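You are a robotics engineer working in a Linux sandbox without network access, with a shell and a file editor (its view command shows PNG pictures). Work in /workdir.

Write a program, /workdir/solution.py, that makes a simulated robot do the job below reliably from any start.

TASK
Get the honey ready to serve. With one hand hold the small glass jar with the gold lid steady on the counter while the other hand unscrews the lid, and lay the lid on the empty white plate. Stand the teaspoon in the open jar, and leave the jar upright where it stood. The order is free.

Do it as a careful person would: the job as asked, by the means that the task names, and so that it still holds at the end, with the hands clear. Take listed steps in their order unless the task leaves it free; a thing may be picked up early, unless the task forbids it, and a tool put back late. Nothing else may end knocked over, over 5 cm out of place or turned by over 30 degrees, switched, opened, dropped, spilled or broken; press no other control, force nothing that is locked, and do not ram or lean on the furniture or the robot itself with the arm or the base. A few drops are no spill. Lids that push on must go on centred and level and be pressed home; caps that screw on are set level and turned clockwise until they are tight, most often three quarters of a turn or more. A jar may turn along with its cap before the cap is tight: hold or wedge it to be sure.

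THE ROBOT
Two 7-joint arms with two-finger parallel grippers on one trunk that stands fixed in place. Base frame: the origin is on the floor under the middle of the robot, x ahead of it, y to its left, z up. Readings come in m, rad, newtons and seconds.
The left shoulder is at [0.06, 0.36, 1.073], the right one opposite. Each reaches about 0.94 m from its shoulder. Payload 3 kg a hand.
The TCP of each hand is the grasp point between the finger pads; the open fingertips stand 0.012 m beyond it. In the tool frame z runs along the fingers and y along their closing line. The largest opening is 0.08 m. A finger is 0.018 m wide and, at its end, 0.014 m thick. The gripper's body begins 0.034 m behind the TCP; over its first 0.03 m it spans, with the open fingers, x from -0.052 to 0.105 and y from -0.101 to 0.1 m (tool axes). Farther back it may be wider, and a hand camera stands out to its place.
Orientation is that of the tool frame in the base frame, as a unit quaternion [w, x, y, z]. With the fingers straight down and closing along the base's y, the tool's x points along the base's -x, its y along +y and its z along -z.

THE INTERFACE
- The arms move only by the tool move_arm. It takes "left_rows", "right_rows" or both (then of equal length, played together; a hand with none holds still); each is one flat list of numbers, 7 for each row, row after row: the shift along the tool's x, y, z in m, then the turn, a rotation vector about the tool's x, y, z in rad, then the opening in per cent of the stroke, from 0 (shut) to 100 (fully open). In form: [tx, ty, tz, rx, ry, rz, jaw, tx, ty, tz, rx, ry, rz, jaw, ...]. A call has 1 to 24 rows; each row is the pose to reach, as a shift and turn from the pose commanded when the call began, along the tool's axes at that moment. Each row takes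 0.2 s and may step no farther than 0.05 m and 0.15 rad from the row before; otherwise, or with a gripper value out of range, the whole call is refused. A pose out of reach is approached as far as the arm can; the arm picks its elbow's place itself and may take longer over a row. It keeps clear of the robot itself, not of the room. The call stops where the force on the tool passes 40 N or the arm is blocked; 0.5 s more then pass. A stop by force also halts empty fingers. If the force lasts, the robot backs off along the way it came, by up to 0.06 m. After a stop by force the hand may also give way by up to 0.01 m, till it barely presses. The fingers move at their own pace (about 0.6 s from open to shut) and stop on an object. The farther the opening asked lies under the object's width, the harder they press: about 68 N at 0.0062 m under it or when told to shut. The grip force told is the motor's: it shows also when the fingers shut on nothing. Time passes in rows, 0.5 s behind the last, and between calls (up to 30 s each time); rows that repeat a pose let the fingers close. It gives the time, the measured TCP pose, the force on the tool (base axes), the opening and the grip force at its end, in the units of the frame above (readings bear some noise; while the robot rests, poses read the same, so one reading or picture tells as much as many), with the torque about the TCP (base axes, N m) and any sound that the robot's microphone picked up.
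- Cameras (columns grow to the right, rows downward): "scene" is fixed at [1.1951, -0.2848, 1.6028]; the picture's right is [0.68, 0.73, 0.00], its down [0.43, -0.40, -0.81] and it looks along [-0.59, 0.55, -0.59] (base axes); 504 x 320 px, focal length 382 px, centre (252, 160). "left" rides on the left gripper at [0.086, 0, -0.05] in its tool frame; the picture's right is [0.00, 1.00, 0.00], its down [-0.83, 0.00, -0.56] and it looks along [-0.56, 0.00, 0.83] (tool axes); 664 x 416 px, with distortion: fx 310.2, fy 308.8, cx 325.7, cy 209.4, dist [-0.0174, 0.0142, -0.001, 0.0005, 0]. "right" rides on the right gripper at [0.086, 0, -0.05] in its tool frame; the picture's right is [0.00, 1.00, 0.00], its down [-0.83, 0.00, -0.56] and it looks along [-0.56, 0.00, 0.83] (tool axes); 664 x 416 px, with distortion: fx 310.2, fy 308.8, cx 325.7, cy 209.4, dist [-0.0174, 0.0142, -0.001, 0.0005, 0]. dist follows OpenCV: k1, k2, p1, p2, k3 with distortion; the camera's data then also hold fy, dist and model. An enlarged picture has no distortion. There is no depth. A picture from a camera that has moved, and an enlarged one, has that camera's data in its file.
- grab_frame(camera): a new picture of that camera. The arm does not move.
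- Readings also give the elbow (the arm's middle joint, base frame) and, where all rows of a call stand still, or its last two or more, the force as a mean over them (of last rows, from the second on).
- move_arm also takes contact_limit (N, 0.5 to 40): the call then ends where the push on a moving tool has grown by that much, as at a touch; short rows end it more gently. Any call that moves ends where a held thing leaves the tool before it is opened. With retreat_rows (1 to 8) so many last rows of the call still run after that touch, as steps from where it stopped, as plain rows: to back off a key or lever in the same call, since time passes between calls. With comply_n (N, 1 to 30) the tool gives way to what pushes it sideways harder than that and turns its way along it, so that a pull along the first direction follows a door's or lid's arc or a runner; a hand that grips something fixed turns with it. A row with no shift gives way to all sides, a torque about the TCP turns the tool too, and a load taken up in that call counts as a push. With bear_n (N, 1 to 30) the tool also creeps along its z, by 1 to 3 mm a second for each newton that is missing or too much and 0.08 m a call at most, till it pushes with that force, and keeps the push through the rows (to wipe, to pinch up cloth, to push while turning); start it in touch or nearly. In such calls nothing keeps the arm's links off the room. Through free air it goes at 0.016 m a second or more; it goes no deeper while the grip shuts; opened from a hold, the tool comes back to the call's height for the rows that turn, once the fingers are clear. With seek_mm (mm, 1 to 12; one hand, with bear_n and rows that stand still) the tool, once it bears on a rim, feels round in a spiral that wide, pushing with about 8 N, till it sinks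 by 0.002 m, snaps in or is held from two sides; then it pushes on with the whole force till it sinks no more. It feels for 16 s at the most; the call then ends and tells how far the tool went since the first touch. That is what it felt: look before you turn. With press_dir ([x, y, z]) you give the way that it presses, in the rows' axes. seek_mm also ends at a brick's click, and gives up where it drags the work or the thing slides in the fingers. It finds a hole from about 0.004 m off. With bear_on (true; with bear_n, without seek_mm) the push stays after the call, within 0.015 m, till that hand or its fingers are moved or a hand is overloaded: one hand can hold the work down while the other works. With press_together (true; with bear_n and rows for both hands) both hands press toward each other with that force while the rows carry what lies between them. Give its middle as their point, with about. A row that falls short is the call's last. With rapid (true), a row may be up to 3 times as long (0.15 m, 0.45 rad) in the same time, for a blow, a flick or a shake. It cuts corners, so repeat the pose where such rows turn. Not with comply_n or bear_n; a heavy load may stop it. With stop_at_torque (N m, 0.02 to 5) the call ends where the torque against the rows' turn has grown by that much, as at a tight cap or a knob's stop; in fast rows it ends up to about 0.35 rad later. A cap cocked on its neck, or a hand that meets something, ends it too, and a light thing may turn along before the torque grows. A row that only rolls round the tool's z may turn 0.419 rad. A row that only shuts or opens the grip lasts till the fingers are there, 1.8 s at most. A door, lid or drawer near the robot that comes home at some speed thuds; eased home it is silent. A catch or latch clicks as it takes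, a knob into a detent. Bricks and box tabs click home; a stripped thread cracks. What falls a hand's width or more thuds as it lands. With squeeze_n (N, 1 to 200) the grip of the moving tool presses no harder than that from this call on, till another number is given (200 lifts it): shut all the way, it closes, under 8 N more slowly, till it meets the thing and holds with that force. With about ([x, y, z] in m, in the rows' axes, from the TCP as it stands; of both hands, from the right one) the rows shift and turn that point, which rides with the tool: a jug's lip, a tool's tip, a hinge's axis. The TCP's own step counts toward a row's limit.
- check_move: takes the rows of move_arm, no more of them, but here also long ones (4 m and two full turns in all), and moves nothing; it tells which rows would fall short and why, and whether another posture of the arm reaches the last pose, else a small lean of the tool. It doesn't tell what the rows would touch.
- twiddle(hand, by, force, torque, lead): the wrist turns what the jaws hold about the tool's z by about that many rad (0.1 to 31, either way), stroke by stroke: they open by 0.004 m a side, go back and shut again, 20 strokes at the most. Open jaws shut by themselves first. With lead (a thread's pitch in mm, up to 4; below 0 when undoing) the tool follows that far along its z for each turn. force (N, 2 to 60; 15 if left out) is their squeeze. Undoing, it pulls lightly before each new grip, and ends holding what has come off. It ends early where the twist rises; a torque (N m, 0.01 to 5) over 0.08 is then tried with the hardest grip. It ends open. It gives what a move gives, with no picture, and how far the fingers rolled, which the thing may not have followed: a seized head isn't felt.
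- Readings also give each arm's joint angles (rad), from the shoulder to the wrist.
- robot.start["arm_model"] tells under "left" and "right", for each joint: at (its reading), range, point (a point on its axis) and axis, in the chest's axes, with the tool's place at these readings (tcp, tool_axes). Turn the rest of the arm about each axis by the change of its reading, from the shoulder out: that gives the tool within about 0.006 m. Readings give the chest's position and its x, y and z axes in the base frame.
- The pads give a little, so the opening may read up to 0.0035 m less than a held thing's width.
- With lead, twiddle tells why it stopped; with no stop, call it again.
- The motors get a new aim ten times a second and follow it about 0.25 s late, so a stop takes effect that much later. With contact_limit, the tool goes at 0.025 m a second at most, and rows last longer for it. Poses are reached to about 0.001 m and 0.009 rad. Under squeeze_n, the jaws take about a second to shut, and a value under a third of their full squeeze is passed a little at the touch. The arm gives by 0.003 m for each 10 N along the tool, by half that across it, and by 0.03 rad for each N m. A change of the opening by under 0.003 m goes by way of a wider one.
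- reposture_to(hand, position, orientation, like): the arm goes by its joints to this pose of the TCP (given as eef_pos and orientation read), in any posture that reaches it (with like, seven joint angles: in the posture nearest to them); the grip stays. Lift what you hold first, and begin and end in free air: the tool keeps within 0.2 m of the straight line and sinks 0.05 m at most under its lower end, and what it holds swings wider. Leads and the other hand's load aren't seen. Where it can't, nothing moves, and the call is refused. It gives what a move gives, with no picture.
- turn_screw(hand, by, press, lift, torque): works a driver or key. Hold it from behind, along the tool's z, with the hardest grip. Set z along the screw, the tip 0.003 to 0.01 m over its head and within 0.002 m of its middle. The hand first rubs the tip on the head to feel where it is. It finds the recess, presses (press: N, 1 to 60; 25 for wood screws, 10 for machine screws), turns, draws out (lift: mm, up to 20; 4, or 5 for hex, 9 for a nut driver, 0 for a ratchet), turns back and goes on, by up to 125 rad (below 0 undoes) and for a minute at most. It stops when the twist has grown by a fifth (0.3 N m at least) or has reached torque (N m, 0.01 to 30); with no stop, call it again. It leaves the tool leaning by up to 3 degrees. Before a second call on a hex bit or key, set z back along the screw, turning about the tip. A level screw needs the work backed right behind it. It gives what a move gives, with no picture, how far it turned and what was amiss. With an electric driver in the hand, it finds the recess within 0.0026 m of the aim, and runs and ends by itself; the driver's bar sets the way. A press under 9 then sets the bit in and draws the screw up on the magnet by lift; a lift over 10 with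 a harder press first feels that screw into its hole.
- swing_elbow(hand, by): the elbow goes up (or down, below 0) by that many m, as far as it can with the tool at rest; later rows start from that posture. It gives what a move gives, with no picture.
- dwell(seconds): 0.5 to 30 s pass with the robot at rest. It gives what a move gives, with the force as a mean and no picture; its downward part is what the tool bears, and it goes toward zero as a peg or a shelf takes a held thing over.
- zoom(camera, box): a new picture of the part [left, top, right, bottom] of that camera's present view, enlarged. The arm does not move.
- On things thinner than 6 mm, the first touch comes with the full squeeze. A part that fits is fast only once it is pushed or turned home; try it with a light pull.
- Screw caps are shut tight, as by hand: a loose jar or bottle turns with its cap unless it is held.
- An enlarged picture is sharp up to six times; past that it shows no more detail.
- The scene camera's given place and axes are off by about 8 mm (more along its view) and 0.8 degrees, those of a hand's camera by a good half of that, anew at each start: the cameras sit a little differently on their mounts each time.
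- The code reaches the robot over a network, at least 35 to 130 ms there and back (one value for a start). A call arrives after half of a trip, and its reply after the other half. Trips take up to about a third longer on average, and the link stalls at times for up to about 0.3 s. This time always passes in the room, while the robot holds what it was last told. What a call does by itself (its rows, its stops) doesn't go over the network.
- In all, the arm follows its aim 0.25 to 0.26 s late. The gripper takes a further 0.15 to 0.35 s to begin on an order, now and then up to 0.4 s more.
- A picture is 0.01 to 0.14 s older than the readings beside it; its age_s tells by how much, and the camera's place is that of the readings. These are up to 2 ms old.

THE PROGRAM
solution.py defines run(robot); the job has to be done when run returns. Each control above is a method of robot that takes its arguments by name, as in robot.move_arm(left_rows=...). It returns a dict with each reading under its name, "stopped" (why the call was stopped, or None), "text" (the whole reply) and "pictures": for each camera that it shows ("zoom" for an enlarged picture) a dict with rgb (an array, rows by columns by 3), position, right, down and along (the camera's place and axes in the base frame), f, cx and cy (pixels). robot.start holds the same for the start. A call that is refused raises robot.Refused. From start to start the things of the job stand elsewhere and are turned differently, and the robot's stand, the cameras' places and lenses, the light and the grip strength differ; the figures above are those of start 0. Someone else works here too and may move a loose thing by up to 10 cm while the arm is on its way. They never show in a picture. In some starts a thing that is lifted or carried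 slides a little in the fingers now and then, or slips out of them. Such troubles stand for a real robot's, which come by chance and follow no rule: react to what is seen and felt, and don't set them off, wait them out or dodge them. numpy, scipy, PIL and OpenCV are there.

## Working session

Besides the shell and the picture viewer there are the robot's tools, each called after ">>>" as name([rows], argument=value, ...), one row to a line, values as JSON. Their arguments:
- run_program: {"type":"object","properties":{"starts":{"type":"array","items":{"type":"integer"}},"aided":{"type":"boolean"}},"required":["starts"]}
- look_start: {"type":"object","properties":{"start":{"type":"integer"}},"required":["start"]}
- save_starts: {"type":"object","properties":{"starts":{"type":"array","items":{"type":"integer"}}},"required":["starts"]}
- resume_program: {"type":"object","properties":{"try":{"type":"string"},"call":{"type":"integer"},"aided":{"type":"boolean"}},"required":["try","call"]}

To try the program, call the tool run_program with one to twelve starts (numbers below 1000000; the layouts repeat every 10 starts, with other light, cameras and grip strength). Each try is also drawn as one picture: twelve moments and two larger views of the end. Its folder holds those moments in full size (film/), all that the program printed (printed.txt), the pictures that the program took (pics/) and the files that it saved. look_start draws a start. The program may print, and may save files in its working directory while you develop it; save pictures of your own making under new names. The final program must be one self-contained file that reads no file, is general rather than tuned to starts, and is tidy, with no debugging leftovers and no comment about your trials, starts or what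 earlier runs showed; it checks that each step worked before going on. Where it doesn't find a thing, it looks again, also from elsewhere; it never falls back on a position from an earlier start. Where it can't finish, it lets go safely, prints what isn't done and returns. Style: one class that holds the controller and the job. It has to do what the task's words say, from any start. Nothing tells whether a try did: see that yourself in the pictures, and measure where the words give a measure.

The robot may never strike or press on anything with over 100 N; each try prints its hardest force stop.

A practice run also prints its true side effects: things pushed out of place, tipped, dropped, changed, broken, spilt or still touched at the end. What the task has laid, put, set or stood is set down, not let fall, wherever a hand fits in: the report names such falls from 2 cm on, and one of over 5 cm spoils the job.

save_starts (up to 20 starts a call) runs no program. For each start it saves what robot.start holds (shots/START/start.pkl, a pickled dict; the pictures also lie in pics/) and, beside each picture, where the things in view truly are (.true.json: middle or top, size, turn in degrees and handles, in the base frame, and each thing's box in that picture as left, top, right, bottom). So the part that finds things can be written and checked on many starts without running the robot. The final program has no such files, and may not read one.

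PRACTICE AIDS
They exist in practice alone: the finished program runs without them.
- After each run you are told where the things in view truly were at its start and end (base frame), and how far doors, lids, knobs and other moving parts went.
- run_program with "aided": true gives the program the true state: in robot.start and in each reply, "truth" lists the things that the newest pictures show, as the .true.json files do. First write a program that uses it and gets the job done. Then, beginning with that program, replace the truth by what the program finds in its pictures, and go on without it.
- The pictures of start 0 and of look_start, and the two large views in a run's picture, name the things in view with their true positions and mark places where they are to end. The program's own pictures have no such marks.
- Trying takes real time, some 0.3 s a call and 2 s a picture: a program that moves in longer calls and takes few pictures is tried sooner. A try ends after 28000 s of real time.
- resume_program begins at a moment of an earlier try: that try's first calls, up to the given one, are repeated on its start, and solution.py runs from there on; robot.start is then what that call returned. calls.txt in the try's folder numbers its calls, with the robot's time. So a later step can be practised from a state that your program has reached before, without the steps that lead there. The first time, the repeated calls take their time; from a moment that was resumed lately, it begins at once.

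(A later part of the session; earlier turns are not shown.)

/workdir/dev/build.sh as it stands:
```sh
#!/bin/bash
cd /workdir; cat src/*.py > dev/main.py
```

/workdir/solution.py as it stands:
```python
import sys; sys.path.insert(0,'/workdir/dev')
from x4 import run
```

```bash
cd /workdir && sh dev/build.sh && printf "import sys; sys.path.insert(0,'/workdir/dev')\nfrom harness import run\n" > solution.py && cat src/00_head.py src/70_spoon.py src/90_job.py
```

```text
"""Open the honey jar, lay its lid on the plate and stand the teaspoon in the jar."""
import functools
import itertools
from types import SimpleNamespace

import cv2
import numpy as np
from scipy.optimize import least_squares
from scipy.spatial.transform import Rotation

HANDS = ("left", "right")
CAMERAS = HANDS + ("scene",)
SIDE = {"left": 1, "right": -1}
OTHER = {"left": "right", "right": "left"}
UP = np.array([0.0, 0.0, 1.0])

# The part of the room that is mapped (least x and y, size in x and y) and a first guess of its height.
AREA_CORNER, AREA_SIZE = np.array([0.25, -0.75]), np.array([1.1, 1.6])
AREA_MIDDLE = AREA_CORNER + AREA_SIZE / 2
USUAL_COUNTER, FARTHEST = 0.9, 1.1
MAP_CELL, CLUTTER_HEIGHT = 0.01, 0.12

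# Sizes of the things, in m.
JAR_RADIUS, JAR_HEIGHT, JAR_FLOOR = 0.035, 0.096, 0.004
LID_RADIUS, LID_HEIGHT, LID_TOP, THREAD_PITCH = 0.030, 0.014, 0.099, 0.004
PLATE_RADIUS, PLATE_HEIGHT, PLATE_WELL, PLATE_FOOT = 0.099, 0.020, 0.006, 0.047
SPOON_LENGTH, SPOON_HEIGHT, BOWL_LENGTH, BOWL_WIDTH = 0.140, 0.014, 0.043, 0.029
BULK = {"jar": (JAR_RADIUS, LID_TOP), "plate": (PLATE_RADIUS, PLATE_HEIGHT), "lid": (LID_RADIUS, PLATE_HEIGHT),
        "spoon": (0.015, SPOON_HEIGHT)}
# The rings that the jar's glass shows: height, radius and how much each counts.
JAR_RINGS = ((0.095, 0.025, 0.4), (0.077, 0.024, 0.2), (0.065, 0.033, 0.2), (0.001, 0.032, 0.2))

# The gripper as balls in the tool frame: x, y, z, radius.
HAND_BALLS = np.array(
    [(0, y, z, 0.025) for y in (-0.078, -0.04, 0, 0.04, 0.078) for z in (-0.06, -0.085)]
    + [(-0.034, 0, -0.055, 0.019), (0.093, 0, -0.067, 0.021), (0.05, 0, -0.09, 0.02),
       (0, -0.058, -0.122, 0.032), (0, 0.09, -0.1, 0.015)])
OPENING = 0.08
FINGER_TIP, FINGER_HALF_WIDTH, FINGER_THICKNESS = 0.012, 0.009, 0.014
CAMERA_AT, CAMERA_DIP = np.array([0.086, 0.0, -0.05]), 34.0

# Poses of the left hand that show the counter, mirrored for the right: x, y, azimuth, pitch, camera up.
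TOUR = ((0.62, 0.36, -70, 90, False), (0.55, 0.27, 80, 56, True), (0.78, 0.14, 10, 56, True),
        (0.52, 0.07, 10, 56, True))
# The jar is held from the side, under its shoulder; the lid slantwise, so that the hands clear each other.
HOLD_PITCH, HOLD_HEIGHT, LID_PITCH, WIDEST_SWING = 8, 0.06, 55, 35
# Where both hands can work best; how far from a shoulder and from the counter's edge a thing may safely fall.
WORK_SPOT, EASY_REACH, EDGE_GAP = np.array([0.58, 0.0]), 0.76, 0.16
# Ways to take the spoon's handle: the hand's lean from upright, and whether its camera is over the bowl.
SPOON_GRIPS = ((25, True), (40, True), (10, True), (25, False), (10, False))
LEVER_GRIP, WIDEST_SWEEP, SPOON_PIVOT = (44, True), 60, np.array([0.0, 0.0, 0.006])
# The fingers come along the handle if they can, else askew, and at last from the bowl's side.
SKEWS = ((0,), (30, -30), (55, -55), (180,), (150, -150, 125, -125))
GRIP_WIDTHS = {"jar": (0.064, 0.073), "lid": (0.054, 0.063), "spoon": (0.003, 0.012)}
SQUEEZE, BACK_OFF, HOVER, CARRY_LIFT = 60, 0.075, 0.16, 0.02
HOME_SLACK = {"jar": 0.015, "plate": 0.042}
MOST_STEPS, MOST_FAILURES_IN_A_ROW, MOST_FETCHES = 200, 4, 25

# Raised by a step that did not work out; it may be tried again after a new look.
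Setback = RuntimeError


class HoneyJob:
    """Controller, perception and job of the two-armed robot."""

    def __init__(self, robot):
        self.robot = robot
        self.state = dict(robot.start)
        self.rng = np.random.default_rng(0)
        self.chains = {hand: self.read_chain(hand) for hand in HANDS}
        self.jaw = {hand: OPENING for hand in HANDS}
        self.load = {hand: np.zeros((0, 4)) for hand in HANDS}
        self.mounts = {camera: np.zeros(6) for camera in CAMERAS}
        self.counter = USUAL_COUNTER
        self.bare = np.zeros(self.window(None, 0, MAP_CELL).shape[:2], bool)
        self.room = np.zeros(self.bare.shape)
        self.front = AREA_CORNER[0]
        # Where each thing is (the spoon with its azimuth), its bulk, and which things want a new look near where.
        self.at, self.things, self.unsure = {}, {}, {}
        self.false_spoons = []
        self.held, self.grip_width = dict.fromkeys(HANDS), dict.fromkeys(HANDS)
        self.spoon_in_hand, self.tries_with_spoon, self.fetches = None, 0, 0
        self.homes = {}
        self.lid_turned = self.plate_turned = 0
        self.surveyed = self.jar_open = self.lid_set_down = self.spoon_stands = self.inspected = False

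    # ----------------------------------------------------------- the spoon

    def spoon_grasp(self, lean, camera_up, skew):
        """The pose with the fingers' lowest corners on the counter by the handle's end, the tip in it, the opening."""
        azimuth, back = self.at["spoon"][2], 0.055 - 0.0003 * lean - (0.01 if skew else 0)
        tool = self.aim(azimuth + skew, 90 - lean, camera_up)
        corner = np.array([-FINGER_HALF_WIDTH if camera_up else FINGER_HALF_WIDTH, 0, FINGER_TIP])
        to_tip = (back + SPOON_LENGTH / 2) * self.heading(azimuth + (skew + 90) % 180 - 90) + 0.004 * UP
        place = self.spot(self.at["spoon"]) - back * self.heading(azimuth) - tool @ corner
        return place, tool, corner + tool.T @ to_tip, 0.03 + 0.04 * abs(self.heading(skew)[1])

    def drag(self, skew):
        """Fingers that come askew only turn the spoon into line and draw it this far, for the next try."""
        return (0.002 * UP - 0.05 * self.heading(self.at["spoon"][2] + skew)) * bool(skew % 180)

    def spoon_on_plate(self):
        return bool(self.apart("plate", self.at["spoon"]) < PLATE_RADIUS + 0.02)

    def plan_picking(self, hands, grips, rate_use):
        """Hand, grip and first posture to pick the spoon up, or None; rate_use(hand, tip) rates what is to follow."""
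        touching = ("spoon", "counter") + ("plate",) * self.spoon_on_plate()
        use = functools.cache(lambda hand, *grip: rate_use(hand, self.spoon_grasp(*grip)[2]))
        for skews in SKEWS:
            plans = []
            for hand, (rank, (lean, camera_up)), skew in itertools.product(hands, enumerate(grips), skews):
                place, tool, _, opening = self.spoon_grasp(lean, camera_up, skew)
                sights = [self.aim(self.at["spoon"][2] + skew, pitch, camera_up)
                          for pitch in ((58, 75, 40) if camera_up else (85,))]
                paths = [[self.viewpoint(self.spot(self.at["spoon"]), sight, 0.24), (place + 0.06 * UP, tool),
                          (place, tool), (place + self.drag(skew), tool)] for sight in sights]
                scores, postures = self.rate(hand, paths, touching=touching, jaw=opening, other=False)
                usefulness = use(hand, lean, camera_up, 180 * (abs(skew) > 90)) if scores.max() > 0 else -1
                if usefulness > 0:
                    plans.append((scores.max() + usefulness - 0.1 * rank, hand, (lean, camera_up, skew),
                                  postures[scores.argmax(), 0]))
            if plans:
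                return max(plans, key=lambda plan: plan[0])[1:]
        return None

    def pick_spoon(self, hand, grip, posture):
        self.park(OTHER[hand])
        self.travel(hand, posture)
        self.sight("spoon", self.look(hand))
        place, tool, tip, self.jaw[hand] = self.spoon_grasp(*grip)
        self.unsure["spoon"] = self.at["spoon"][:2]
        self.free_move(hand, place + 0.06 * UP, tool)
        self.free_move(hand, place + (0.007 + PLATE_HEIGHT * self.spoon_on_plate()) * UP, tool, step=0.004,
                       contact_limit=4)
        self.touch_down(hand, self.pose(hand)[0][2] - place[2] + 0.006, step=0.0006)
        drag = self.drag(grip[2])
        if drag.any():
            self.set_jaw(hand, 0.0035, squeeze=6)
            self.shift(hand, drag, step=0.005, contact_limit=8)
            self.unsure["spoon"] = self.at["spoon"][:2] + drag[:2]
            del self.things["spoon"]
            return self.let_go(hand)
        # The fingers stop short of shutting at first, so that they don't crush a handle that rolls over.
        if any(self.set_jaw(hand, 0.0035, squeeze) < 0.005 for squeeze in (6, SQUEEZE)):
            self.false_spoons.append(self.at["spoon"])
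            del self.things["spoon"]
            raise Setback("the fingers have not found the spoon's handle")
        self.grasp(hand, "spoon")
        del self.unsure["spoon"]
        self.carry_spoon(hand, tip)
        self.tries_with_spoon = 0
        self.lift_spoon(hand)

    def lift_spoon(self, hand):
        """Lift the spoon; from near the counter's edge it is first taken inward, just over the counter."""
        place, tool = self.pose(hand)
        wanted = max(self.inward(place)[0], self.inward(place + tool @ self.spoon_in_hand)[0])
        ways = wanted * np.array([(ahead, aside, 0) for ahead in (1, 0.7, 0.4) for aside in (0, 0.5, -0.5, 1, -1)])
        paths = [[(place + 0.015 * UP + part * way, tool) for part in (0.25, 0.5, 0.75, 1)] for way in ways]
        choice = self.choose(hand, paths, merit=50 * ways[:, 0] - 10 * abs(ways[:, 1]), start=self.joints(hand),
                             touching=("counter",))
        way = ways[choice[0]] if choice else 0
        corners = [(place + step, tool) for step in (0, 0.015 * UP, 0.015 * UP + way, 0.06 * UP + way)]
        self.check_free(hand, self.play(hand, self.along(corners, 0.012) + corners[-1:]))

    def plan_drawing(self):
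        """Hand, path and first posture to draw the spoon to open ground under the shut fingertips, or None."""
        way = self.spot((self.front + 0.2, 0)) - self.spot(self.at["spoon"])
        way *= min(1, 0.08 / np.linalg.norm(way))
        for along, hand in itertools.product((0.048, 0.02, -0.01, -0.04), HANDS):
            point = self.spot(self.at["spoon"], 0.024) + along * self.heading(self.at["spoon"][2])
            tools = [self.aim(self.bearing(hand, point) + turn, pitch) for turn in (0, -30, 30) for pitch in (42, 60)]
            paths = [[(point + step, tool) for step in (0.08 * UP, 0 * UP, way / 2, way)] for tool in tools]
            choice = self.choose(hand, paths, touching=("spoon", "plate", "counter"), jaw=0, other=False)
            if choice is not None:
                return hand, paths[choice[0]], choice[1][0]
        return None

    def draw_spoon(self):
        plan = self.plan_drawing()
        if plan is None:
            return self.carry_jar(self.plan_making_room(self.plan_drawing))
        hand, (_, (first, tool), _, (last, _)), posture = plan
        self.park(OTHER[hand])
        self.travel(hand, posture)
        self.jaw[hand] = 0
        self.free_move(hand, first + 0.025 * UP, tool, step=0.01)
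        self.unsure["spoon"] = self.at["spoon"][:2] + (last - first)[:2]
        if self.touch_down(hand, 0.045):
            here = self.pose(hand)
            self.play(hand, [here] * 4 + self.between(here, (here[0] + last - first, tool), 0.005), bear_n=4,
                      press_dir=(-tool.T @ UP).tolist())
        del self.things["spoon"]
        self.let_go(hand)

    def standing_path(self, tip, azimuth):
        """Poses that bring the upright spoon over the jar from clear of the edge, lower it in and back off."""
        angle = np.degrees(np.arctan2(*tip[::2]))
        tool = self.aim(azimuth, 92 - abs(angle), angle < 0)
        place = self.spot(self.at["jar"], JAR_FLOOR) - 0.004 * self.heading(azimuth) - tool @ tip
        aside = place - 0.09 * self.heading(azimuth)
        aside += self.inward(aside)
        return [(point + height * UP, tool) for point, height in (
            (aside, 0.045), (aside, 0.115), (place, 0.115), (place, 0.06))] + self.way_in(place, tool)[::-1]

    def plan_standing(self, hand, tip):
        """Score, azimuth and postures of the best way to stand the spoon, crosswise if it can be."""
        azimuths = -SIDE[hand] * np.arange(-60, 136, 15)
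        paths = [self.standing_path(tip, azimuth) for azimuth in azimuths]
        scores, postures = self.rate(hand, paths, seeds=8, touching=("jar", "counter"), other=False)
        scores[self.comfort(hand, postures[:, 0], other=False) < 0] = -1
        scores += (scores > 0) * (2 + 0.5 * np.cos(np.radians(azimuths + 75 * SIDE[hand])))
        return scores.max(), azimuths[scores.argmax()], postures[scores.argmax()]

    def post_watcher(self, watcher, azimuth, postures):
        """Bring the free hand's camera to where it sees the jar past the waiting spoon, best aslant from the front."""
        ways = list(itertools.product((-140, -125, -110, -95, -80, 80, 95, 110, 125, 140), (15, 0)))
        paths = [[self.viewpoint(self.spot(self.at["jar"], JAR_HEIGHT + 0.04), self.aim(azimuth + turn, pitch), 0.3)]
                 for turn, pitch in ways]
        scores, trails = self.rate(watcher, paths, other=postures[0])
        for posture in postures[1:5]:
            scores[self.comfort(watcher, trails[:, 0], other=posture) < 0] = -1
        if scores.max() <= 0:
            raise Setback("the other hand can't watch the jar")
        to_jar = self.spot(self.at["jar"]) - self.pose(OTHER[watcher])[0]
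        merit = np.array([min(to_jar @ self.heading(azimuth + turn - 90 * np.sign(turn)), 0.07) / 0.015
                          - abs(abs(turn) - 120) / 30 for turn, _ in ways])
        merit += self.rng.uniform(0, self.tries_with_spoon - 1, len(ways))
        self.travel(watcher, trails[np.argmax(np.where(scores > 0, scores + merit, -np.inf)), 0])

    def sight_tip(self, hand, empty, view):
        """See how the spoon lies in the fingers; gives how far its tip is from where it was thought to be."""
        expected, tip = self.spoon_in_hand, self.find_held_tip(empty, view, self.pose(hand))
        self.check_hold(hand)
        if tip is None:
            raise Setback("the spoon is not to be seen in the hand")
        self.carry_spoon(hand, tip)
        return np.linalg.norm(tip - expected)

    def aim_spoon(self, hand, azimuth):
        """Bring the tip over the jar's mouth, as the other hand's camera sees it; gives the pose at the bottom."""
        empty = self.look(OTHER[hand])
        self.sight("jar", empty)
        path = self.standing_path(self.spoon_in_hand, azimuth)
        self.free_move(hand, *path[1])
        for _ in range(3):
            self.free_move(hand, *path[2])
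            surprise = self.sight_tip(hand, empty, self.look(OTHER[hand]))
            path = self.standing_path(self.spoon_in_hand, azimuth)
            if self.choose(hand, [path[2:]], start=self.joints(hand), touching=("jar", "counter")) is None:
                raise Setback("the spoon has turned too far in the fingers")
            if surprise < 0.015:
                return path[4]
        raise Setback("the spoon keeps turning in the fingers")

    def plan_fetching(self):
        """A plan to pick the spoon up in a way that suits what it is wanted for next, or None."""
        if self.plate_is_next():
            return self.plan_picking([self.plate_hand()], [LEVER_GRIP], lambda hand, tip: min(
                self.plan_swing(hand, self.plate_nearer(by), tip, side, WIDEST_SWEEP, other=False)[0]
                for side in (-1, 1) for by in (0, 0.08)))
        return self.plan_picking(HANDS, SPOON_GRIPS, lambda hand, tip: self.plan_standing(hand, tip)[0])

    def fetch_spoon(self):
        """Pick the spoon up. If no grip suits, the jar is moved first, or else the spoon is laid down anew."""
        self.fetches += 1
        if self.fetches > MOST_FETCHES:
            raise Setback("the spoon has been fetched again and again to no avail")
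        plan = self.plan_fetching()
        if plan is None:
            carrying = self.plan_making_room(lambda: self.plan_fetching() and (self.jar_open or self.plan_holding()))
            if carrying:
                return self.carry_jar(carrying)
            plan = self.plan_picking(HANDS, SPOON_GRIPS, lambda hand, tip: 1)
        if plan:
            return self.pick_spoon(*plan)
        return self.draw_spoon() if self.apart("jar", self.at["spoon"]) > 0.2 else self.clear_jar_from("spoon")

    def stand_spoon(self):
        hand = self.holder_of("spoon")
        self.tries_with_spoon += 1
        score, azimuth, postures = self.plan_standing(hand, self.spoon_in_hand)
        if score < 0:
            return self.put_away()
        if self.tries_with_spoon > 1:
            self.park(OTHER[hand])
        self.travel(hand, postures[0])
        self.post_watcher(OTHER[hand], azimuth, postures)
        place, tool = self.aim_spoon(hand, azimuth)
        self.free_move(hand, place + 0.11 * UP, tool)
        if self.touch_down(hand, 0.085, step=0.005):
            raise Setback("the spoon has met the jar's rim")
        if not self.touch_down(hand, 0.045):
            raise Setback("the spoon has not met the jar's bottom")
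        self.let_go(hand)
        self.things["jar"].append((*self.at["jar"], 0.045, self.counter + SPOON_LENGTH))

    # ------------------------------------------------------------- the job

    def lid_laid(self):
        return self.lid_set_down and "lid" in self.things and self.apart("lid", self.at["plate"]) < 0.06

    def astray(self, name):
        return name in self.homes and self.apart(name, self.homes[name]) > HOME_SLACK[name]

    def release_jar(self):
        self.let_go(self.holder_of("jar"))

    def next_step(self):
        """What is to be done now, or None when all is done."""
        if not self.surveyed:
            return self.survey
        if self.holder_of("jar") and not self.holder_of("lid"):
            return self.release_jar
        if self.unsure:
            return self.locate
        if self.holder_of("lid"):
            return self.lay_lid
        plate_next = self.plate_is_next()
        spoon_next = self.lid_laid() and not self.astray("plate") and not self.spoon_stands
        if self.holder_of("spoon"):
            if self.tries_with_spoon == 2 or not (plate_next or spoon_next):
                return self.put_away
            return self.swing_plate if plate_next else self.stand_spoon
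        if plate_next or spoon_next:
            return self.fetch_spoon
        if not self.lid_laid():
            return self.pick_lid if self.jar_open else self.open_jar
        if not self.spoon_stands:
            return self.push_plate_back
        if self.astray("jar"):
            return self.return_jar
        return None if self.inspected else self.inspect

    def attempt(self, step, *arguments):
        """Run a step; tells whether it went through."""
        try:
            step(*arguments)
        except (Setback, ValueError, cv2.error, self.robot.Refused) as trouble:
            print(f"Setback: {trouble}")
            return False
        return True

    def wind_up(self):
        """Leave nothing in the hands, the things in their places if it can be, and the arms clear."""
        self.attempt(self.recover)
        for hand in HANDS:
            if self.held[hand] and not self.attempt(self.put_away):
                self.attempt(self.touch_down, hand, 0.3)
                self.attempt(self.let_go, hand)
        for name, put_back in (("plate", self.push_plate_back), ("jar", self.return_jar)):
            if self.astray(name) and name not in self.unsure and not (self.attempt(put_back)
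                                                                      and self.attempt(self.locate)):
                self.attempt(self.recover)
        for hand in HANDS:
            self.attempt(self.park, hand)

    def report(self):
        goals = {"unscrewing the lid": self.jar_open, "laying the lid on the plate": self.lid_laid(),
                 "standing the spoon in the jar": self.spoon_stands,
                 "leaving the jar where it stood": not self.astray("jar"),
                 "leaving the plate where it stood": not self.astray("plate"),
                 "a last look at it all": self.inspected and not self.unsure}
        undone = [goal for goal, done in goals.items() if not done]
        print("Not done: " + "; ".join(undone) + "." if undone else "The honey is ready to serve.")

    def work(self):
        failures = 0
        for _ in range(MOST_STEPS):
            step = self.next_step()
            if step is None or failures == MOST_FAILURES_IN_A_ROW:
                break
            if self.attempt(step):
                failures = 0
            else:
                failures += 1
                self.attempt(self.recover)
        self.wind_up()
        self.report()


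def run(robot):
    HoneyJob(robot).work()
```

```bash
cd /workdir && cat src/10_kin.py src/20_motion.py src/50_handle.py
```

```text
    # ------------------------------------------------------------ geometry

    @staticmethod
    def heading(azimuth):
        """Level unit vector at that many degrees from the base's x."""
        return np.array([np.cos(np.radians(azimuth)), np.sin(np.radians(azimuth)), 0.0])

    @staticmethod
    def turn(axis, degrees):
        return Rotation.from_rotvec(np.radians(degrees) * np.asarray(axis, float)).as_matrix()

    @classmethod
    def aim(cls, azimuth, pitch, camera_up=True):
        """Tool axes with the fingers along azimuth, pitched down, and closing level."""
        ahead, pitch = cls.heading(azimuth), np.radians(pitch)
        z = np.cos(pitch) * ahead - np.sin(pitch) * UP
        x = (np.sin(pitch) * ahead + np.cos(pitch) * UP) * (1 if camera_up else -1)
        return np.column_stack([x, np.cross(z, x), z])

    def spot(self, xy, height=0.0):
        """The point that high over the counter."""
        return np.array([xy[0], xy[1], self.counter + height])

    # ---------------------------------------------------------- kinematics

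    def read_chain(self, hand):
        model = self.robot.start["arm_model"][hand]
        chest = np.array(self.robot.start["chest position"])
        chest_axes = np.array(self.robot.start["chest axes"])
        axes = np.array(model["axis"]) @ chest_axes
        axes /= np.linalg.norm(axes, axis=1, keepdims=True)
        low, high = np.array(model["range"]).T
        tool = Rotation.from_matrix((np.array(model["tool_axes"]) @ chest_axes).T).as_matrix()
        return {"at": np.array(model["at"]), "low": low, "high": high, "axes": axes, "tool": tool,
                "points": chest + np.array(model["point"]) @ chest_axes,
                "tcp": chest + np.array(model["tcp"]) @ chest_axes,
                "skew": np.cross(np.eye(3)[None], axes[:, None, :])}

    def forward(self, hand, joints):
        """TCP places, tool axes, joint points and joint axes for rows of joint angles."""
        chain = self.chains[hand]
        change = np.atleast_2d(joints) - chain["at"]
        count = len(change)
        spin, shift = np.broadcast_to(np.eye(3), (count, 3, 3)), np.zeros((count, 3))
        points, axes = np.empty((count, 7, 3)), np.empty((count, 7, 3))
        for j, (point, axis, skew) in enumerate(zip(chain["points"], chain["axes"], chain["skew"])):
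            points[:, j], axes[:, j] = spin @ point + shift, spin @ axis
            angle = change[:, j, None, None]
            spin = spin @ (np.eye(3) + np.sin(angle) * skew + (1 - np.cos(angle)) * (skew @ skew))
            shift = points[:, j] - spin @ point
        return spin @ chain["tcp"] + shift, spin @ chain["tool"], points, axes

    def inverse(self, hand, place, tool, joints, steps):
        """Joint angles near the given ones for these poses, and which of them arrive."""
        chain = self.chains[hand]
        for step in range(steps + 1):
            tcp, now, points, axes = self.forward(hand, joints)
            twist = Rotation.from_matrix(tool @ now.transpose(0, 2, 1)).as_rotvec()
            error = np.hstack([place - tcp, 0.25 * twist])
            if step == steps:
                return joints, np.linalg.norm(error, axis=1) < 0.0015
            jacobian = np.concatenate([np.cross(axes, tcp[:, None] - points), 0.25 * axes], axis=2)
            normal = jacobian.transpose(0, 2, 1) @ jacobian + 2e-4 * np.eye(6)
            change = (jacobian @ np.linalg.solve(normal, error[..., None]))[..., 0]
            change *= np.minimum(1, 0.4 / (np.abs(change).max(axis=1, keepdims=True) + 1e-9))
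            joints = np.clip(joints + change, chain["low"] + 0.03, chain["high"] - 0.03)

    def balls(self, hand, joints, jaw=None):
        """Balls round the arm, and round the hand with its load: (centres, radii) of each."""
        tcp, tool, points, axes = self.forward(hand, joints)
        shoulder, elbow, wrist = points[:, 1], points[:, 3], points[:, 5]
        hinge, inward, fingers = axes[:, 3], -SIDE[hand] * axes[:, 5], tool[:, :, 2]
        back = axes[:, 4] * np.sign(np.sum(axes[:, 4] * (elbow - wrist), axis=1))[:, None]
        arm = [((shoulder + elbow) / 2, 0.07), (elbow + 0.06 * hinge, 0.06), (elbow - 0.06 * hinge, 0.06),
               (wrist + 0.28 * back, 0.06), (wrist + 0.21 * back + 0.02 * inward, 0.06),
               (wrist + 0.14 * back + 0.07 * inward, 0.042), (wrist + 0.07 * back + 0.085 * inward, 0.042),
               (wrist + 0.08 * inward, 0.054), (wrist + 0.03 * inward, 0.056), (wrist - 0.008 * inward, 0.052),
               (tcp - 0.25 * fingers, 0.047), (tcp - 0.2 * fingers, 0.046), (tcp - 0.145 * fingers, 0.046)]
        half = (self.jaw[hand] if jaw is None else jaw) / 2
        local = np.vstack([HAND_BALLS, self.load[hand]]
                          + [[(0, side * (half + 0.007), 0, 0.011), (0, side * (half + 0.012), -0.022, 0.012)]
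                             for side in (-1, 1)])
        return ((np.stack([centre for centre, _ in arm], axis=1), np.array([radius for _, radius in arm])),
                (tcp[:, None] + local[:, :3] @ tool.transpose(0, 2, 1), local[:, 3]))

    def whole_arm(self, hand, joints=None, with_hand=True):
        """Centres and radii of all balls of an arm in one posture."""
        parts = self.balls(hand, self.joints(hand) if joints is None else joints)[:1 + with_hand]
        return np.vstack([centres[0] for centres, _ in parts]), np.concatenate([radii for _, radii in parts])

    @staticmethod
    def gap_to_posts(centres, radii, posts):
        """Least gap of each set of balls to upright cylinders (x, y, radius, top)."""
        if len(posts) == 0:
            return np.ones(len(centres))
        posts = np.array(posts)
        out = np.linalg.norm(centres[:, :, None, :2] - posts[:, :2], axis=3) - posts[:, 2]
        over = centres[:, :, None, 2] - posts[:, 3]
        return (np.hypot(np.maximum(out, 0), np.maximum(over, 0)) - radii[:, None]).min(axis=(1, 2))

    def room_at(self, points):
        """Level distance of points from the nearest part of the counter that is not known to be free."""
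        cells = np.clip(np.rint((points[..., :2] - AREA_CORNER) / MAP_CELL), 0, np.array(self.room.shape[::-1]) - 1)
        return self.room[cells[..., 1].astype(int), cells[..., 0].astype(int)]

    def clearance(self, hand, joints, touching=(), jaw=None, other=None):
        """Least gaps of the arm's links and of the hand to everything that is known.

        The hand may touch what `touching` names. `other` is the other arm's
        posture if not its present one, or False if it will be out of the way.
        """
        gaps = []
        for (centres, radii), skip in zip(self.balls(hand, joints, jaw), ((), touching)):
            posts = [post for name, thing in self.things.items() if name not in skip for post in thing]
            gap = self.gap_to_posts(centres, radii, posts)
            over_clutter = np.maximum(centres[..., 2] - self.counter - CLUTTER_HEIGHT, 0)
            gap = np.minimum(gap, (np.hypot(self.room_at(centres), over_clutter) - radii).min(axis=1))
            if "counter" not in skip:
                gap = np.minimum(gap, (centres[..., 2] - radii).min(axis=1) - self.counter)
            if other is not False:
                far, far_radii = self.whole_arm(OTHER[hand], other, "hand" not in skip)
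                square = (centres ** 2).sum(axis=2)[..., None] + (far ** 2).sum(axis=1) - 2 * centres @ far.T
                gap = np.minimum(gap, (np.sqrt(np.abs(square)) - radii[:, None] - far_radii).min(axis=(1, 2)))
            gaps.append(gap)
        return gaps

    def comfort(self, hand, joints, **setting):
        """1 for a posture with room all round, below 0 for one that must not be taken."""
        chain = self.chains[hand]
        arm_gap, hand_gap = self.clearance(hand, joints, **setting)
        to_limit = np.minimum(joints - chain["low"], chain["high"] - joints).min(axis=1)
        return np.minimum.reduce([(arm_gap - 0.015) / 0.03, (hand_gap - 0.003) / 0.015, (to_limit - 0.08) / 0.2,
                                  (joints[:, 3] - 0.55) / 0.35, np.ones(len(joints))])

    def rate(self, hand, paths, start=None, seeds=14, **setting):
        """Follow each path (equally many poses) with the arm, from its best posture or from `start`.

        Gives each path's score (below 0 if it can't be followed) and its joint angles at every pose.
        """
        chain = self.chains[hand]
        places = np.array([[place for place, _ in path] for path in paths])
        tools = np.array([[tool for _, tool in path] for path in paths])
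        if start is None:
            spread = self.rng.uniform(-1, 1, (seeds, 7)) * [0.9, 0.4, 1.1, 0.5, 2.6, 0.9, 2.6]
            start = np.vstack([self.joints(hand), np.array([0.3, 0.2, 0, 1.8, 0, 1.2, -0.7]) + spread])
        start = np.clip(np.atleast_2d(start), chain["low"], chain["high"])
        which, joints = np.repeat(np.arange(len(paths)), len(start)), np.tile(start, (len(paths), 1))
        least, trail = np.ones(len(which)), np.zeros((len(which), 0, 7))
        for k in range(places.shape[1]):
            if len(which):
                after, arrived = self.inverse(hand, places[which, k], tools[which, k], joints, 12 if k else 36)
                least = np.minimum(least, self.comfort(hand, after, **setting))
                keep = arrived & (least > 0) & ((k == 0) | (np.abs(after - joints).max(axis=1) < 1.0))
                trail = np.concatenate([trail, after[:, None]], axis=1)[keep]
                which, joints, least = which[keep], after[keep], least[keep]
        scores, postures = np.full(len(paths), -1.0), np.zeros((len(paths), places.shape[1], 7))
        if len(which):
            elbow_high = self.forward(hand, trail[:, 0])[2][:, 3, 2] - chain["points"][1, 2]
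            effort = np.abs(trail[:, 0] - self.joints(hand)).sum(axis=1) * (0.08 if self.held[hand] else 0.02)
            liking = least + 0.5 * elbow_high - 0.1 * trail[:, 0, 2] ** 2 - effort
            for n in np.argsort(liking):
                scores[which[n]], postures[which[n]] = 2 + least[n] - effort[n], trail[n]
        return scores, postures

    def choose(self, hand, paths, merit=0.0, **setting):
        """Index and joint angles of the best path, or None."""
        scores, postures = self.rate(hand, paths, **setting)
        if scores.max() <= 0:
            return None
        best = int(np.argmax(np.where(scores > 0, scores + merit, -np.inf)))
        return best, postures[best]

    # -------------------------------------------------------------- motion

    def call(self, control, **arguments):
        reply = getattr(self.robot, control)(**arguments)
        self.state.update(reply)
        return reply

    def joints(self, hand):
        return np.array(self.state[hand + "_joint angles"])

    def pose(self, hand):
        w, x, y, z = self.state[hand + "_orientation"]
        return np.array(self.state[hand + "_eef_pos"]), Rotation.from_quat([x, y, z, w]).as_matrix()

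    def width(self, hand):
        return self.state[hand + "_gripper_width"]

    @staticmethod
    def between(first, last, step=0.04, turn=0.12):
        """Evenly spaced poses after the first up to the last."""
        twist = Rotation.from_matrix(first[1].T @ last[1]).as_rotvec()
        count = int(max(1, np.ceil(np.linalg.norm(last[0] - first[0]) / step), np.ceil(np.linalg.norm(twist) / turn)))
        return [(first[0] + part * (last[0] - first[0]), first[1] @ Rotation.from_rotvec(part * twist).as_matrix())
                for part in np.arange(1, count + 1) / count]

    def along(self, corners, step):
        """Closely spaced poses through several corners, after the first."""
        return [pose for first, last in zip(corners, corners[1:]) for pose in self.between(first, last, step)]

    def play(self, hand, poses, **options):
        """Run through closely spaced poses; gives why the robot stopped early, or None."""
        place, tool = self.pose(hand)
        for first in range(0, len(poses), 24):
            batch = poses[first:first + 24]
            rows = [float(value) for to, axes in batch
                    for value in (*(tool.T @ (to - place)), *Rotation.from_matrix(tool.T @ axes).as_rotvec(),
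                                  100 * self.jaw[hand] / OPENING)]
            stopped = self.call("move_arm", **{hand + "_rows": rows}, **options)["stopped"]
            if stopped:
                return stopped
            place, tool = batch[-1]
        return None

    def move(self, hand, place, tool=None, step=0.03, turn=0.12, **options):
        """Straight line to a pose; gives why the robot stopped early, or None."""
        now = self.pose(hand)
        poses = self.between(now, (place, now[1] if tool is None else tool), step, turn)
        return self.play(hand, poses + poses[-1:], **options)

    def shift(self, hand, by, **options):
        return self.move(hand, self.pose(hand)[0] + by, **options)

    def set_jaw(self, hand, opening, squeeze=200):
        """Open or shut the fingers in place; gives the width they end at."""
        self.jaw[hand] = opening
        self.play(hand, [self.pose(hand)] * 4, squeeze_n=squeeze)
        return self.width(hand)

    def edge_risk(self, points):
        """0 where a thing that falls stays on the counter, rising to 1 over the counter's edge."""
        return np.maximum(1 - (points[..., 0] - self.front) / (0.06 + 0.8 * (points[..., 2] - self.counter)), 0)

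    def inward(self, point):
        """The shift that takes a point well away from the counter's edge."""
        return max(self.front + EDGE_GAP - point[0], 0) * self.heading(0)

    def route(self, hand, goal, boldness):
        """Postures that lead to the goal with room to spare, a load low, near and over the counter; or None."""
        chain, start = self.chains[hand], self.joints(hand)
        vias = start + self.rng.uniform(0.1, 0.9, (160, 2, 1)).cumsum(axis=1) / 1.5 * (goal - start)
        vias += self.rng.normal(0, boldness, (160, 1, 7)) * self.rng.uniform(0.2, 1, (160, 1, 1))
        vias[:, :, 1] -= self.rng.uniform(0, 0.6, (160, 1))
        vias[0] = [start + (goal - start) / 3, goal - (goal - start) / 3]
        vias = np.clip(vias, chain["low"] + 0.06, chain["high"] - 0.06)
        corners = np.concatenate([np.tile(start, (160, 1, 1)), vias, np.tile(goal, (160, 1, 1))], axis=1)
        legs = np.diff(corners, axis=1)
        samples = corners[:, :-1, None] + np.linspace(0.1, 1, 10)[:, None] * legs[:, :, None]
        from_ends = [np.abs(samples - end).max(axis=3).reshape(160, -1) for end in (start, goal)]
        at_ends = np.minimum(*self.clearance(hand, np.array([start, goal])))
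        wanted = np.minimum.reduce([gap - 0.004 + 0.04 * far for gap, far in zip(at_ends, from_ends)]).clip(None, 0.05)
        lengths = np.linalg.norm(legs * [1.5, 1.5, 1.2, 1.2, 0.8, 0.8, 0.4], axis=2).sum(axis=1)
        if self.held[hand]:
            places, tools, _, _ = self.forward(hand, samples.reshape(-1, 7))
            loads = (places + tools @ self.load[hand][-1, :3]).reshape(160, -1, 3)
            too_far = np.maximum(np.linalg.norm(loads - chain["points"][1], axis=2) - EASY_REACH, 0)
            lengths += (20 * (loads[..., 2] + too_far) + 15 * self.edge_risk(loads)).mean(axis=1)
        for group in np.split(np.argsort(lengths), [1, 20, 60]):
            gaps = np.minimum(*self.clearance(hand, samples[group].reshape(-1, 7))).reshape(len(group), -1)
            for n in group[(gaps >= wanted[group]).all(axis=1)]:
                return corners[n, [0, 3]] if n == 0 else corners[n]
        return None

    def travel(self, hand, goal):
        """Go through free air to a posture, by the joints."""
        stride = 0.7
        for boldness in (0.2, 0.4, 0.4, 0.7, 0.7, 1.0):
            corners = self.route(hand, goal, boldness)
            if corners is None:
                continue
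            try:
                for first, last in zip(corners, corners[1:]):
                    count = int(np.ceil(np.abs((last - first) * [1, 1, 1, 1, 0.7, 0.7, 0.4]).max() / stride + 1e-6))
                    for joints in np.linspace(first, last, count + 1)[1:]:
                        self.reposture(hand, joints)
                return
            except self.robot.Refused:
                stride *= 0.6
        raise Setback(f"no free way for the {hand} arm")

    def reposture(self, hand, joints):
        place, tool, _, _ = self.forward(hand, joints)
        x, y, z, w = Rotation.from_matrix(tool[0]).as_quat().tolist()
        reply = self.call("reposture_to", hand=hand, position=place[0].tolist(), orientation=[w, x, y, z],
                          like=joints.tolist())
        self.check_free(hand, reply["stopped"])

    def go_to_best(self, hand, poses, merit=0.0):
        """Travel to the best of several poses in free air; gives its index."""
        choice = self.choose(hand, [[pose] for pose in poses], merit)
        if choice is None:
            raise Setback(f"the {hand} arm reaches none of the wanted poses")
        self.travel(hand, choice[1][0])
        return choice[0]

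    def park(self, hand):
        """Take an arm up and out of the other's way."""
        if self.held[hand] == "jar":
            self.let_go(hand)
        place = self.spot((0.42, 0.42 * SIDE[hand]), 0.34)
        if np.linalg.norm(self.pose(hand)[0] - place) > 0.02:
            self.go_to_best(hand, [(place, self.aim(0, 90, camera_up=False))])

    # ------------------------------------------------------------ handling

    def way_in(self, place, tool):
        """Three poses that lead to a grasp: down from a safe height, then along the fingers."""
        short = place - BACK_OFF * tool[:, 2]
        return [(np.append(short[:2], max(short[2] + 0.02, self.counter + HOVER)), tool), (short, tool), (place, tool)]

    def has_lost(self, hand):
        return bool(self.held[hand]) and self.width(hand) < max(0.002, self.grip_width[hand] - 0.025)

    def check_hold(self, hand):
        if self.has_lost(hand):
            raise Setback(f"the {self.held[hand]} has slipped out of the {hand} hand")

    def check_free(self, hand, stopped):
        """Check a move on which nothing should be met or lost; after a touch, the larger things want a new look."""
        self.check_hold(hand)
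        if stopped:
            self.unsure.update({name: self.at[name] for name in ("jar", "plate") if name in self.at})
            raise Setback(f"the {hand} hand has met something: {stopped}")

    def free_move(self, hand, place, tool=None, **options):
        self.check_free(hand, self.move(hand, place, tool, **options))

    def touch_down(self, hand, depth, step=0.0015):
        """Lower the hand gently by up to that depth; tells whether it met something."""
        stopped = self.shift(hand, -depth * UP, step=step, contact_limit=2.5)
        self.check_hold(hand)
        return bool(stopped)

    def grasp(self, hand, name):
        """Shut the fingers and check by their width that they have the thing."""
        least, most = GRIP_WIDTHS[name]
        if not least < self.set_jaw(hand, 0, SQUEEZE) < most:
            if name != "lid" or self.jar_open:
                self.unsure[name] = self.at[name][:2]
            raise Setback(f"the {hand} hand has not got the {name}")
        self.held[hand] = name
        self.grip_width[hand] = self.width(hand)

    def carry_lid(self, hand):
        place, tool = self.pose(hand)
        self.load[hand] = np.array([(*(tool.T @ (-LID_HEIGHT / 2 * UP)), LID_RADIUS)])
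        self.things.pop("lid", None)
        self.lid_set_down = False

    def carry_spoon(self, hand, tip):
        """Remember that the hand has the spoon, with the tip at that place in the tool frame."""
        self.spoon_in_hand = tip
        self.load[hand] = np.array([(*(part * tip), 0.016) for part in (0.88, 0.65, 0.4)])
        self.things.pop("spoon", None)

    def let_go(self, hand):
        """Open the fingers and leave by the way in; what they held wants a new look."""
        place, tool = self.pose(hand)
        name, load = self.held[hand], self.load[hand]
        if name and (name != "lid" or self.jar_open):
            self.unsure[name] = (place + tool @ load[-1, :3] if len(load) else place)[:2]
        self.held[hand], self.load[hand] = None, np.zeros((0, 4))
        if self.jaw[hand] < 0.01:
            self.set_jaw(hand, min(self.width(hand) + 0.018, OPENING))
        if place[2] < self.counter + HOVER - 0.01:
            for place, _ in self.way_in(place, tool)[1::-1]:
                self.move(hand, place, step=0.015)
        if self.jaw[hand] < OPENING:
            self.set_jaw(hand, OPENING)

    def put_away(self):
        """Lay the spoon or the lid on a free spot of the counter."""
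        hand = self.holder_of("spoon") or self.holder_of("lid")
        name, pitch, camera_up, reach = self.held[hand], LID_PITCH, True, 0.0
        if name == "spoon":
            angle = np.degrees(np.arctan2(*self.spoon_in_hand[::2]))
            pitch, camera_up, reach = np.clip(abs(angle) + 8, 50, 130), angle > 0, 0.045
        self.park(OTHER[hand])
        azimuths = np.arange(-150, 181, 30)
        for spot in self.free_spots(name, (self.pose(hand)[0][:2] + WORK_SPOT) / 2, 0.2)[:30]:
            paths = [[(self.spot(spot, height) - reach * self.heading(azimuth), self.aim(azimuth, pitch, camera_up))
                      for height in (HOVER, 0.08, 0.018)] for azimuth in azimuths]
            choice = self.choose(hand, paths, merit=np.cos(np.radians(azimuths + 20 * SIDE[hand])), seeds=6,
                                 touching=("counter",))
            if choice is not None:
                self.travel(hand, choice[1][0])
                self.touch_down(hand, HOVER - 0.06, step=0.005) or self.touch_down(hand, 0.06)
                return self.let_go(hand)
        raise Setback(f"there is no free spot for the {name}")

    def recover(self):
        """Get the hands clear after a setback; a lid or spoon that is still well held is kept."""
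        for hand in sorted(HANDS, key=lambda hand: self.held[hand] == "jar"):
            name = self.held[hand]
            if (name == "spoon" or name == "lid" and self.jar_open) and not self.has_lost(hand):
                place = self.pose(hand)[0]
                over_jar = self.apart("jar", place) < 0.07
                rise = self.counter + (JAR_HEIGHT + SPOON_LENGTH if over_jar and name == "spoon" else HOVER) - place[2]
                self.shift(hand, max(rise, 0) * UP, step=0.01)
                if not self.has_lost(hand):
                    continue
            elif name == "jar":
                self.shift(hand, -(CARRY_LIFT + 0.01) * UP, step=0.0015, contact_limit=2.5)
            self.let_go(hand)
```

>>> run_program(starts=[200,47,54,201,203,205,206,208,209], aided=true)

```text
start 200: the program ran to its end; ended at 276 s after 161 calls; force stops 0; side effects: none; picture: runs/068_start200/film.png
truly, at the start (base frame, m): honey jar middle [0.588, 0.189, 0.973], turned 48.0 degrees; side plate middle [0.951, 0.407, 0.935], turned -27.0 degrees; teaspoon middle [0.651, 0.026, 0.932], turned 31.0 degrees; honey jar top [0.588, 0.189, 0.929], turned 48.0 degrees; lid middle [0.588, 0.189, 1.017], turned 48.0 degrees
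truly, at the end (base frame, m): honey jar middle [0.588, 0.19, 0.973], turned 48.0 degrees; side plate middle [0.951, 0.407, 0.935], turned -27.0 degrees; honey jar top [0.588, 0.19, 0.929], turned 48.0 degrees
truly, parts that move: middle unit top drawer slides from 0 (shut) to 480 (open) mm: 0 at the start, 0 to 0 on the way, 0 at the end
The honey is ready to serve.
calls 160 cpu 21 TRUE lid-plate 0.002 h 0.013 tilt 0 | spoon-jar 0.013 h 0.071 | jar tilt 0

start 47: the program ran to its end; ended at 251 s after 150 calls; force stops 0; side effects: none; picture: runs/068_start47/film.png
truly, at the start (base frame, m): honey jar middle [0.615, 0.0, 0.973], turned 155.0 degrees; side plate middle [0.786, 0.384, 0.935], turned -151.0 degrees; teaspoon middle [0.801, -0.024, 0.932], turned -19.0 degrees; honey jar top [0.615, 0.0, 0.929], turned 155.0 degrees; lid middle [0.615, 0.0, 1.017], turned 155.0 degrees
truly, at the end (base frame, m): honey jar middle [0.616, 0.0, 0.973], turned 155.0 degrees; side plate middle [0.786, 0.384, 0.935], turned -151.0 degrees; teaspoon middle [0.617, 0.013, 0.996], turned -81.0 degrees; honey jar top [0.616, 0.0, 0.929], turned 155.0 degrees
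truly, parts that move: middle unit top drawer slides from 0 (shut) to 480 (open) mm: 0 at the start, 0 to 0 on the way, 0 at the end
The honey is ready to serve.
calls 150 cpu 22 TRUE lid-plate 0.003 h 0.013 tilt 0 | spoon-jar 0.013 h 0.071 | jar tilt 0

start 54: the program ran to its end; ended at 262 s after 152 calls; force stops 0; side effects: none; picture: runs/068_start54/film.png
truly, at the start (base frame, m): honey jar middle [0.575, -0.026, 0.973], turned 122.0 degrees; side plate middle [0.888, 0.338, 0.935], turned -108.0 degrees; teaspoon middle [0.869, -0.034, 0.932], turned 19.0 degrees; honey jar top [0.575, -0.026, 0.929], turned 122.0 degrees; lid middle [0.575, -0.026, 1.017], turned 122.0 degrees
truly, at the end (base frame, m): honey jar middle [0.576, -0.026, 0.973], turned 122.0 degrees; side plate middle [0.888, 0.338, 0.935], turned -108.0 degrees; teaspoon middle [0.576, -0.013, 0.996], turned -87.0 degrees; honey jar top [0.576, -0.026, 0.929], turned 122.0 degrees
truly, parts that move: middle unit top drawer slides from 0 (shut) to 480 (open) mm: 0 at the start, 0 to 0 on the way, 0 at the end
The honey is ready to serve.
calls 152 cpu 21 TRUE lid-plate 0.001 h 0.013 tilt 0 | spoon-jar 0.013 h 0.071 | jar tilt 0

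start 201: the program ran to its end; ended at 400 s after 219 calls; force stops 0; side effects: none; picture: runs/068_start201/film.png
truly, at the start (base frame, m): honey jar middle [0.809, 0.253, 0.973], turned 37.0 degrees; side plate middle [0.624, 0.606, 0.935], turned 6.0 degrees; teaspoon middle [0.568, -0.114, 0.932], turned -130.0 degrees; honey jar top [0.809, 0.253, 0.929], turned 37.0 degrees; lid middle [0.809, 0.253, 1.017], turned 37.0 degrees
truly, at the end (base frame, m): honey jar middle [0.807, 0.255, 0.973], turned 37.0 degrees; side plate middle [0.624, 0.606, 0.935], turned 5.0 degrees; lid middle [0.625, 0.604, 0.938], turned 153.0 degrees
Setback: the jar has slid down in the fingers
The honey is ready to serve.
calls 219 cpu 27 TRUE lid-plate 0.002 h 0.013 tilt 0 | spoon-jar 0.004 h 0.066 | jar tilt 0

start 203: the program ran to its end; ended at 259 s after 149 calls; force stops 0; side effects: none; picture: runs/068_start203/film.png
truly, at the start (base frame, m): honey jar middle [0.602, 0.001, 0.973], turned 156.0 degrees; side plate middle [0.8, 0.338, 0.935], turned 130.0 degrees; teaspoon middle [0.671, -0.314, 0.932], turned -96.0 degrees; honey jar top [0.602, 0.001, 0.929], turned 156.0 degrees; lid middle [0.602, 0.001, 1.017], turned 156.0 degrees; sponge middle [0.8, -0.58, 0.941]
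truly, at the end (base frame, m): honey jar middle [0.603, 0.002, 0.973], turned 156.0 degrees; side plate middle [0.8, 0.338, 0.935], turned 130.0 degrees; honey jar top [0.603, 0.002, 0.929], turned 156.0 degrees
truly, parts that move: middle unit top drawer slides from 0 (shut) to 480 (open) mm: 0 at the start, 0 to 0 on the way, 0 at the end
The honey is ready to serve.
calls 149 cpu 22 TRUE lid-plate 0.002 h 0.013 tilt 0 | spoon-jar 0.014 h 0.071 | jar tilt 0

start 205: the program ran to its end; ended at 252 s after 144 calls; force stops 0; side effects: none; picture: runs/068_start205/film.png
truly, at the start (base frame, m): honey jar middle [0.611, 0.183, 0.973], turned 85.0 degrees; side plate middle [0.754, 0.49, 0.935], turned -42.0 degrees; teaspoon middle [0.589, -0.058, 0.932], turned -158.0 degrees; honey jar top [0.611, 0.183, 0.929], turned 85.0 degrees; lid middle [0.611, 0.183, 1.017], turned 85.0 degrees
truly, at the end (base frame, m): honey jar middle [0.612, 0.184, 0.973], turned 85.0 degrees; side plate middle [0.754, 0.49, 0.935], turned -42.0 degrees; teaspoon middle [0.612, 0.17, 0.996], turned 89.0 degrees; honey jar top [0.612, 0.184, 0.929], turned 85.0 degrees
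truly, parts that move: middle unit top drawer slides from 0 (shut) to 480 (open) mm: 0 at the start, 0 to 0 on the way, 0 at the end
The honey is ready to serve.
calls 144 cpu 22 TRUE lid-plate 0.002 h 0.013 tilt 0 | spoon-jar 0.014 h 0.071 | jar tilt 0

start 206: the program ran to its end; ended at 245 s after 148 calls; force stops 0; side effects: none; picture: runs/068_start206/film.png
truly, at the start (base frame, m): honey jar middle [0.57, -0.165, 0.973], turned -2.0 degrees; side plate middle [0.635, 0.213, 0.935], turned -86.0 degrees; teaspoon middle [0.76, -0.077, 0.932], turned 127.0 degrees; honey jar top [0.57, -0.165, 0.929], turned -2.0 degrees; lid middle [0.57, -0.165, 1.017], turned -2.0 degrees
truly, at the end (base frame, m): honey jar middle [0.57, -0.164, 0.973], turned -2.0 degrees; side plate middle [0.635, 0.213, 0.935], turned -86.0 degrees; teaspoon middle [0.57, -0.15, 0.996], turned -84.0 degrees; honey jar top [0.57, -0.164, 0.929], turned -2.0 degrees; lid middle [0.638, 0.215, 0.938], turned -101.0 degrees
truly, parts that move: middle unit top drawer slides from 0 (shut) to 480 (open) mm: 0 at the start, 0 to 0 on the way, 0 at the end
The honey is ready to serve.
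calls 148 cpu 22 TRUE lid-plate 0.004 h 0.013 tilt 0 | spoon-jar 0.014 h 0.071 | jar tilt 0

start 208: the program ran to its end; ended at 250 s after 144 calls; force stops 0; side effects: none; picture: runs/068_start208/film.png
truly, at the start (base frame, m): honey jar middle [0.732, 0.244, 0.973], turned -15.0 degrees; side plate middle [0.479, 0.44, 0.935], turned 63.0 degrees; teaspoon middle [0.472, -0.275, 0.932], turned 116.0 degrees; honey jar top [0.732, 0.244, 0.929], turned -15.0 degrees; lid middle [0.732, 0.244, 1.017], turned -15.0 degrees
truly, at the end (base frame, m): honey jar middle [0.731, 0.245, 0.973], turned -15.0 degrees; side plate middle [0.479, 0.44, 0.935], turned 63.0 degrees; teaspoon middle [0.737, 0.257, 0.997], turned -122.0 degrees; honey jar top [0.731, 0.245, 0.929], turned -15.0 degrees; lid middle [0.479, 0.441, 0.938], turned -120.0 degrees
The honey is ready to serve.
calls 144 cpu 22 TRUE lid-plate 0.001 h 0.013 tilt 0 | spoon-jar 0.013 h 0.072 | jar tilt 0

start 209: the program ran to its end; ended at 698 s after 400 calls; force stops 0; side effects: none; picture: runs/068_start209/film.png
truly, at the start (base frame, m): honey jar middle [0.925, 0.08, 0.973], turned 115.0 degrees; side plate middle [0.871, 0.436, 0.935], turned 157.0 degrees; teaspoon middle [0.723, 0.094, 0.932], turned -73.0 degrees; honey jar top [0.925, 0.08, 0.929], turned 115.0 degrees
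truly, at the end (base frame, m): honey jar middle [0.926, 0.079, 0.973], turned 115.0 degrees; side plate middle [0.871, 0.436, 0.935], turned 157.0 degrees; teaspoon middle [0.928, 0.065, 0.996], turned 108.0 degrees; honey jar top [0.926, 0.079, 0.929], turned 115.0 degrees
truly, parts that move: middle unit top drawer slides from 0 (shut) to 480 (open) mm: 0 at the start, 0 to 0 on the way, 0 at the end
Setback: the jar is not to be seen where it was
Setback: the jar is not to be seen where it was
Setback: the jar is not to be seen where it was
Setback: the jar is not to be seen where it was
Setback: the jar is not to be seen where it was
Setback: the jar is not to be seen where it was
Setback: the jar is not to be seen where it was
Setback: the jar is not to be seen where it was
Setback: the jar is not to be seen where it was
Setback: the jar is not to be seen where it was
The honey is ready to serve.
calls 400 cpu 35 TRUE lid-plate 0.001 h 0.013 tilt 0 | spoon-jar 0.014 h 0.071 | jar tilt 0
```

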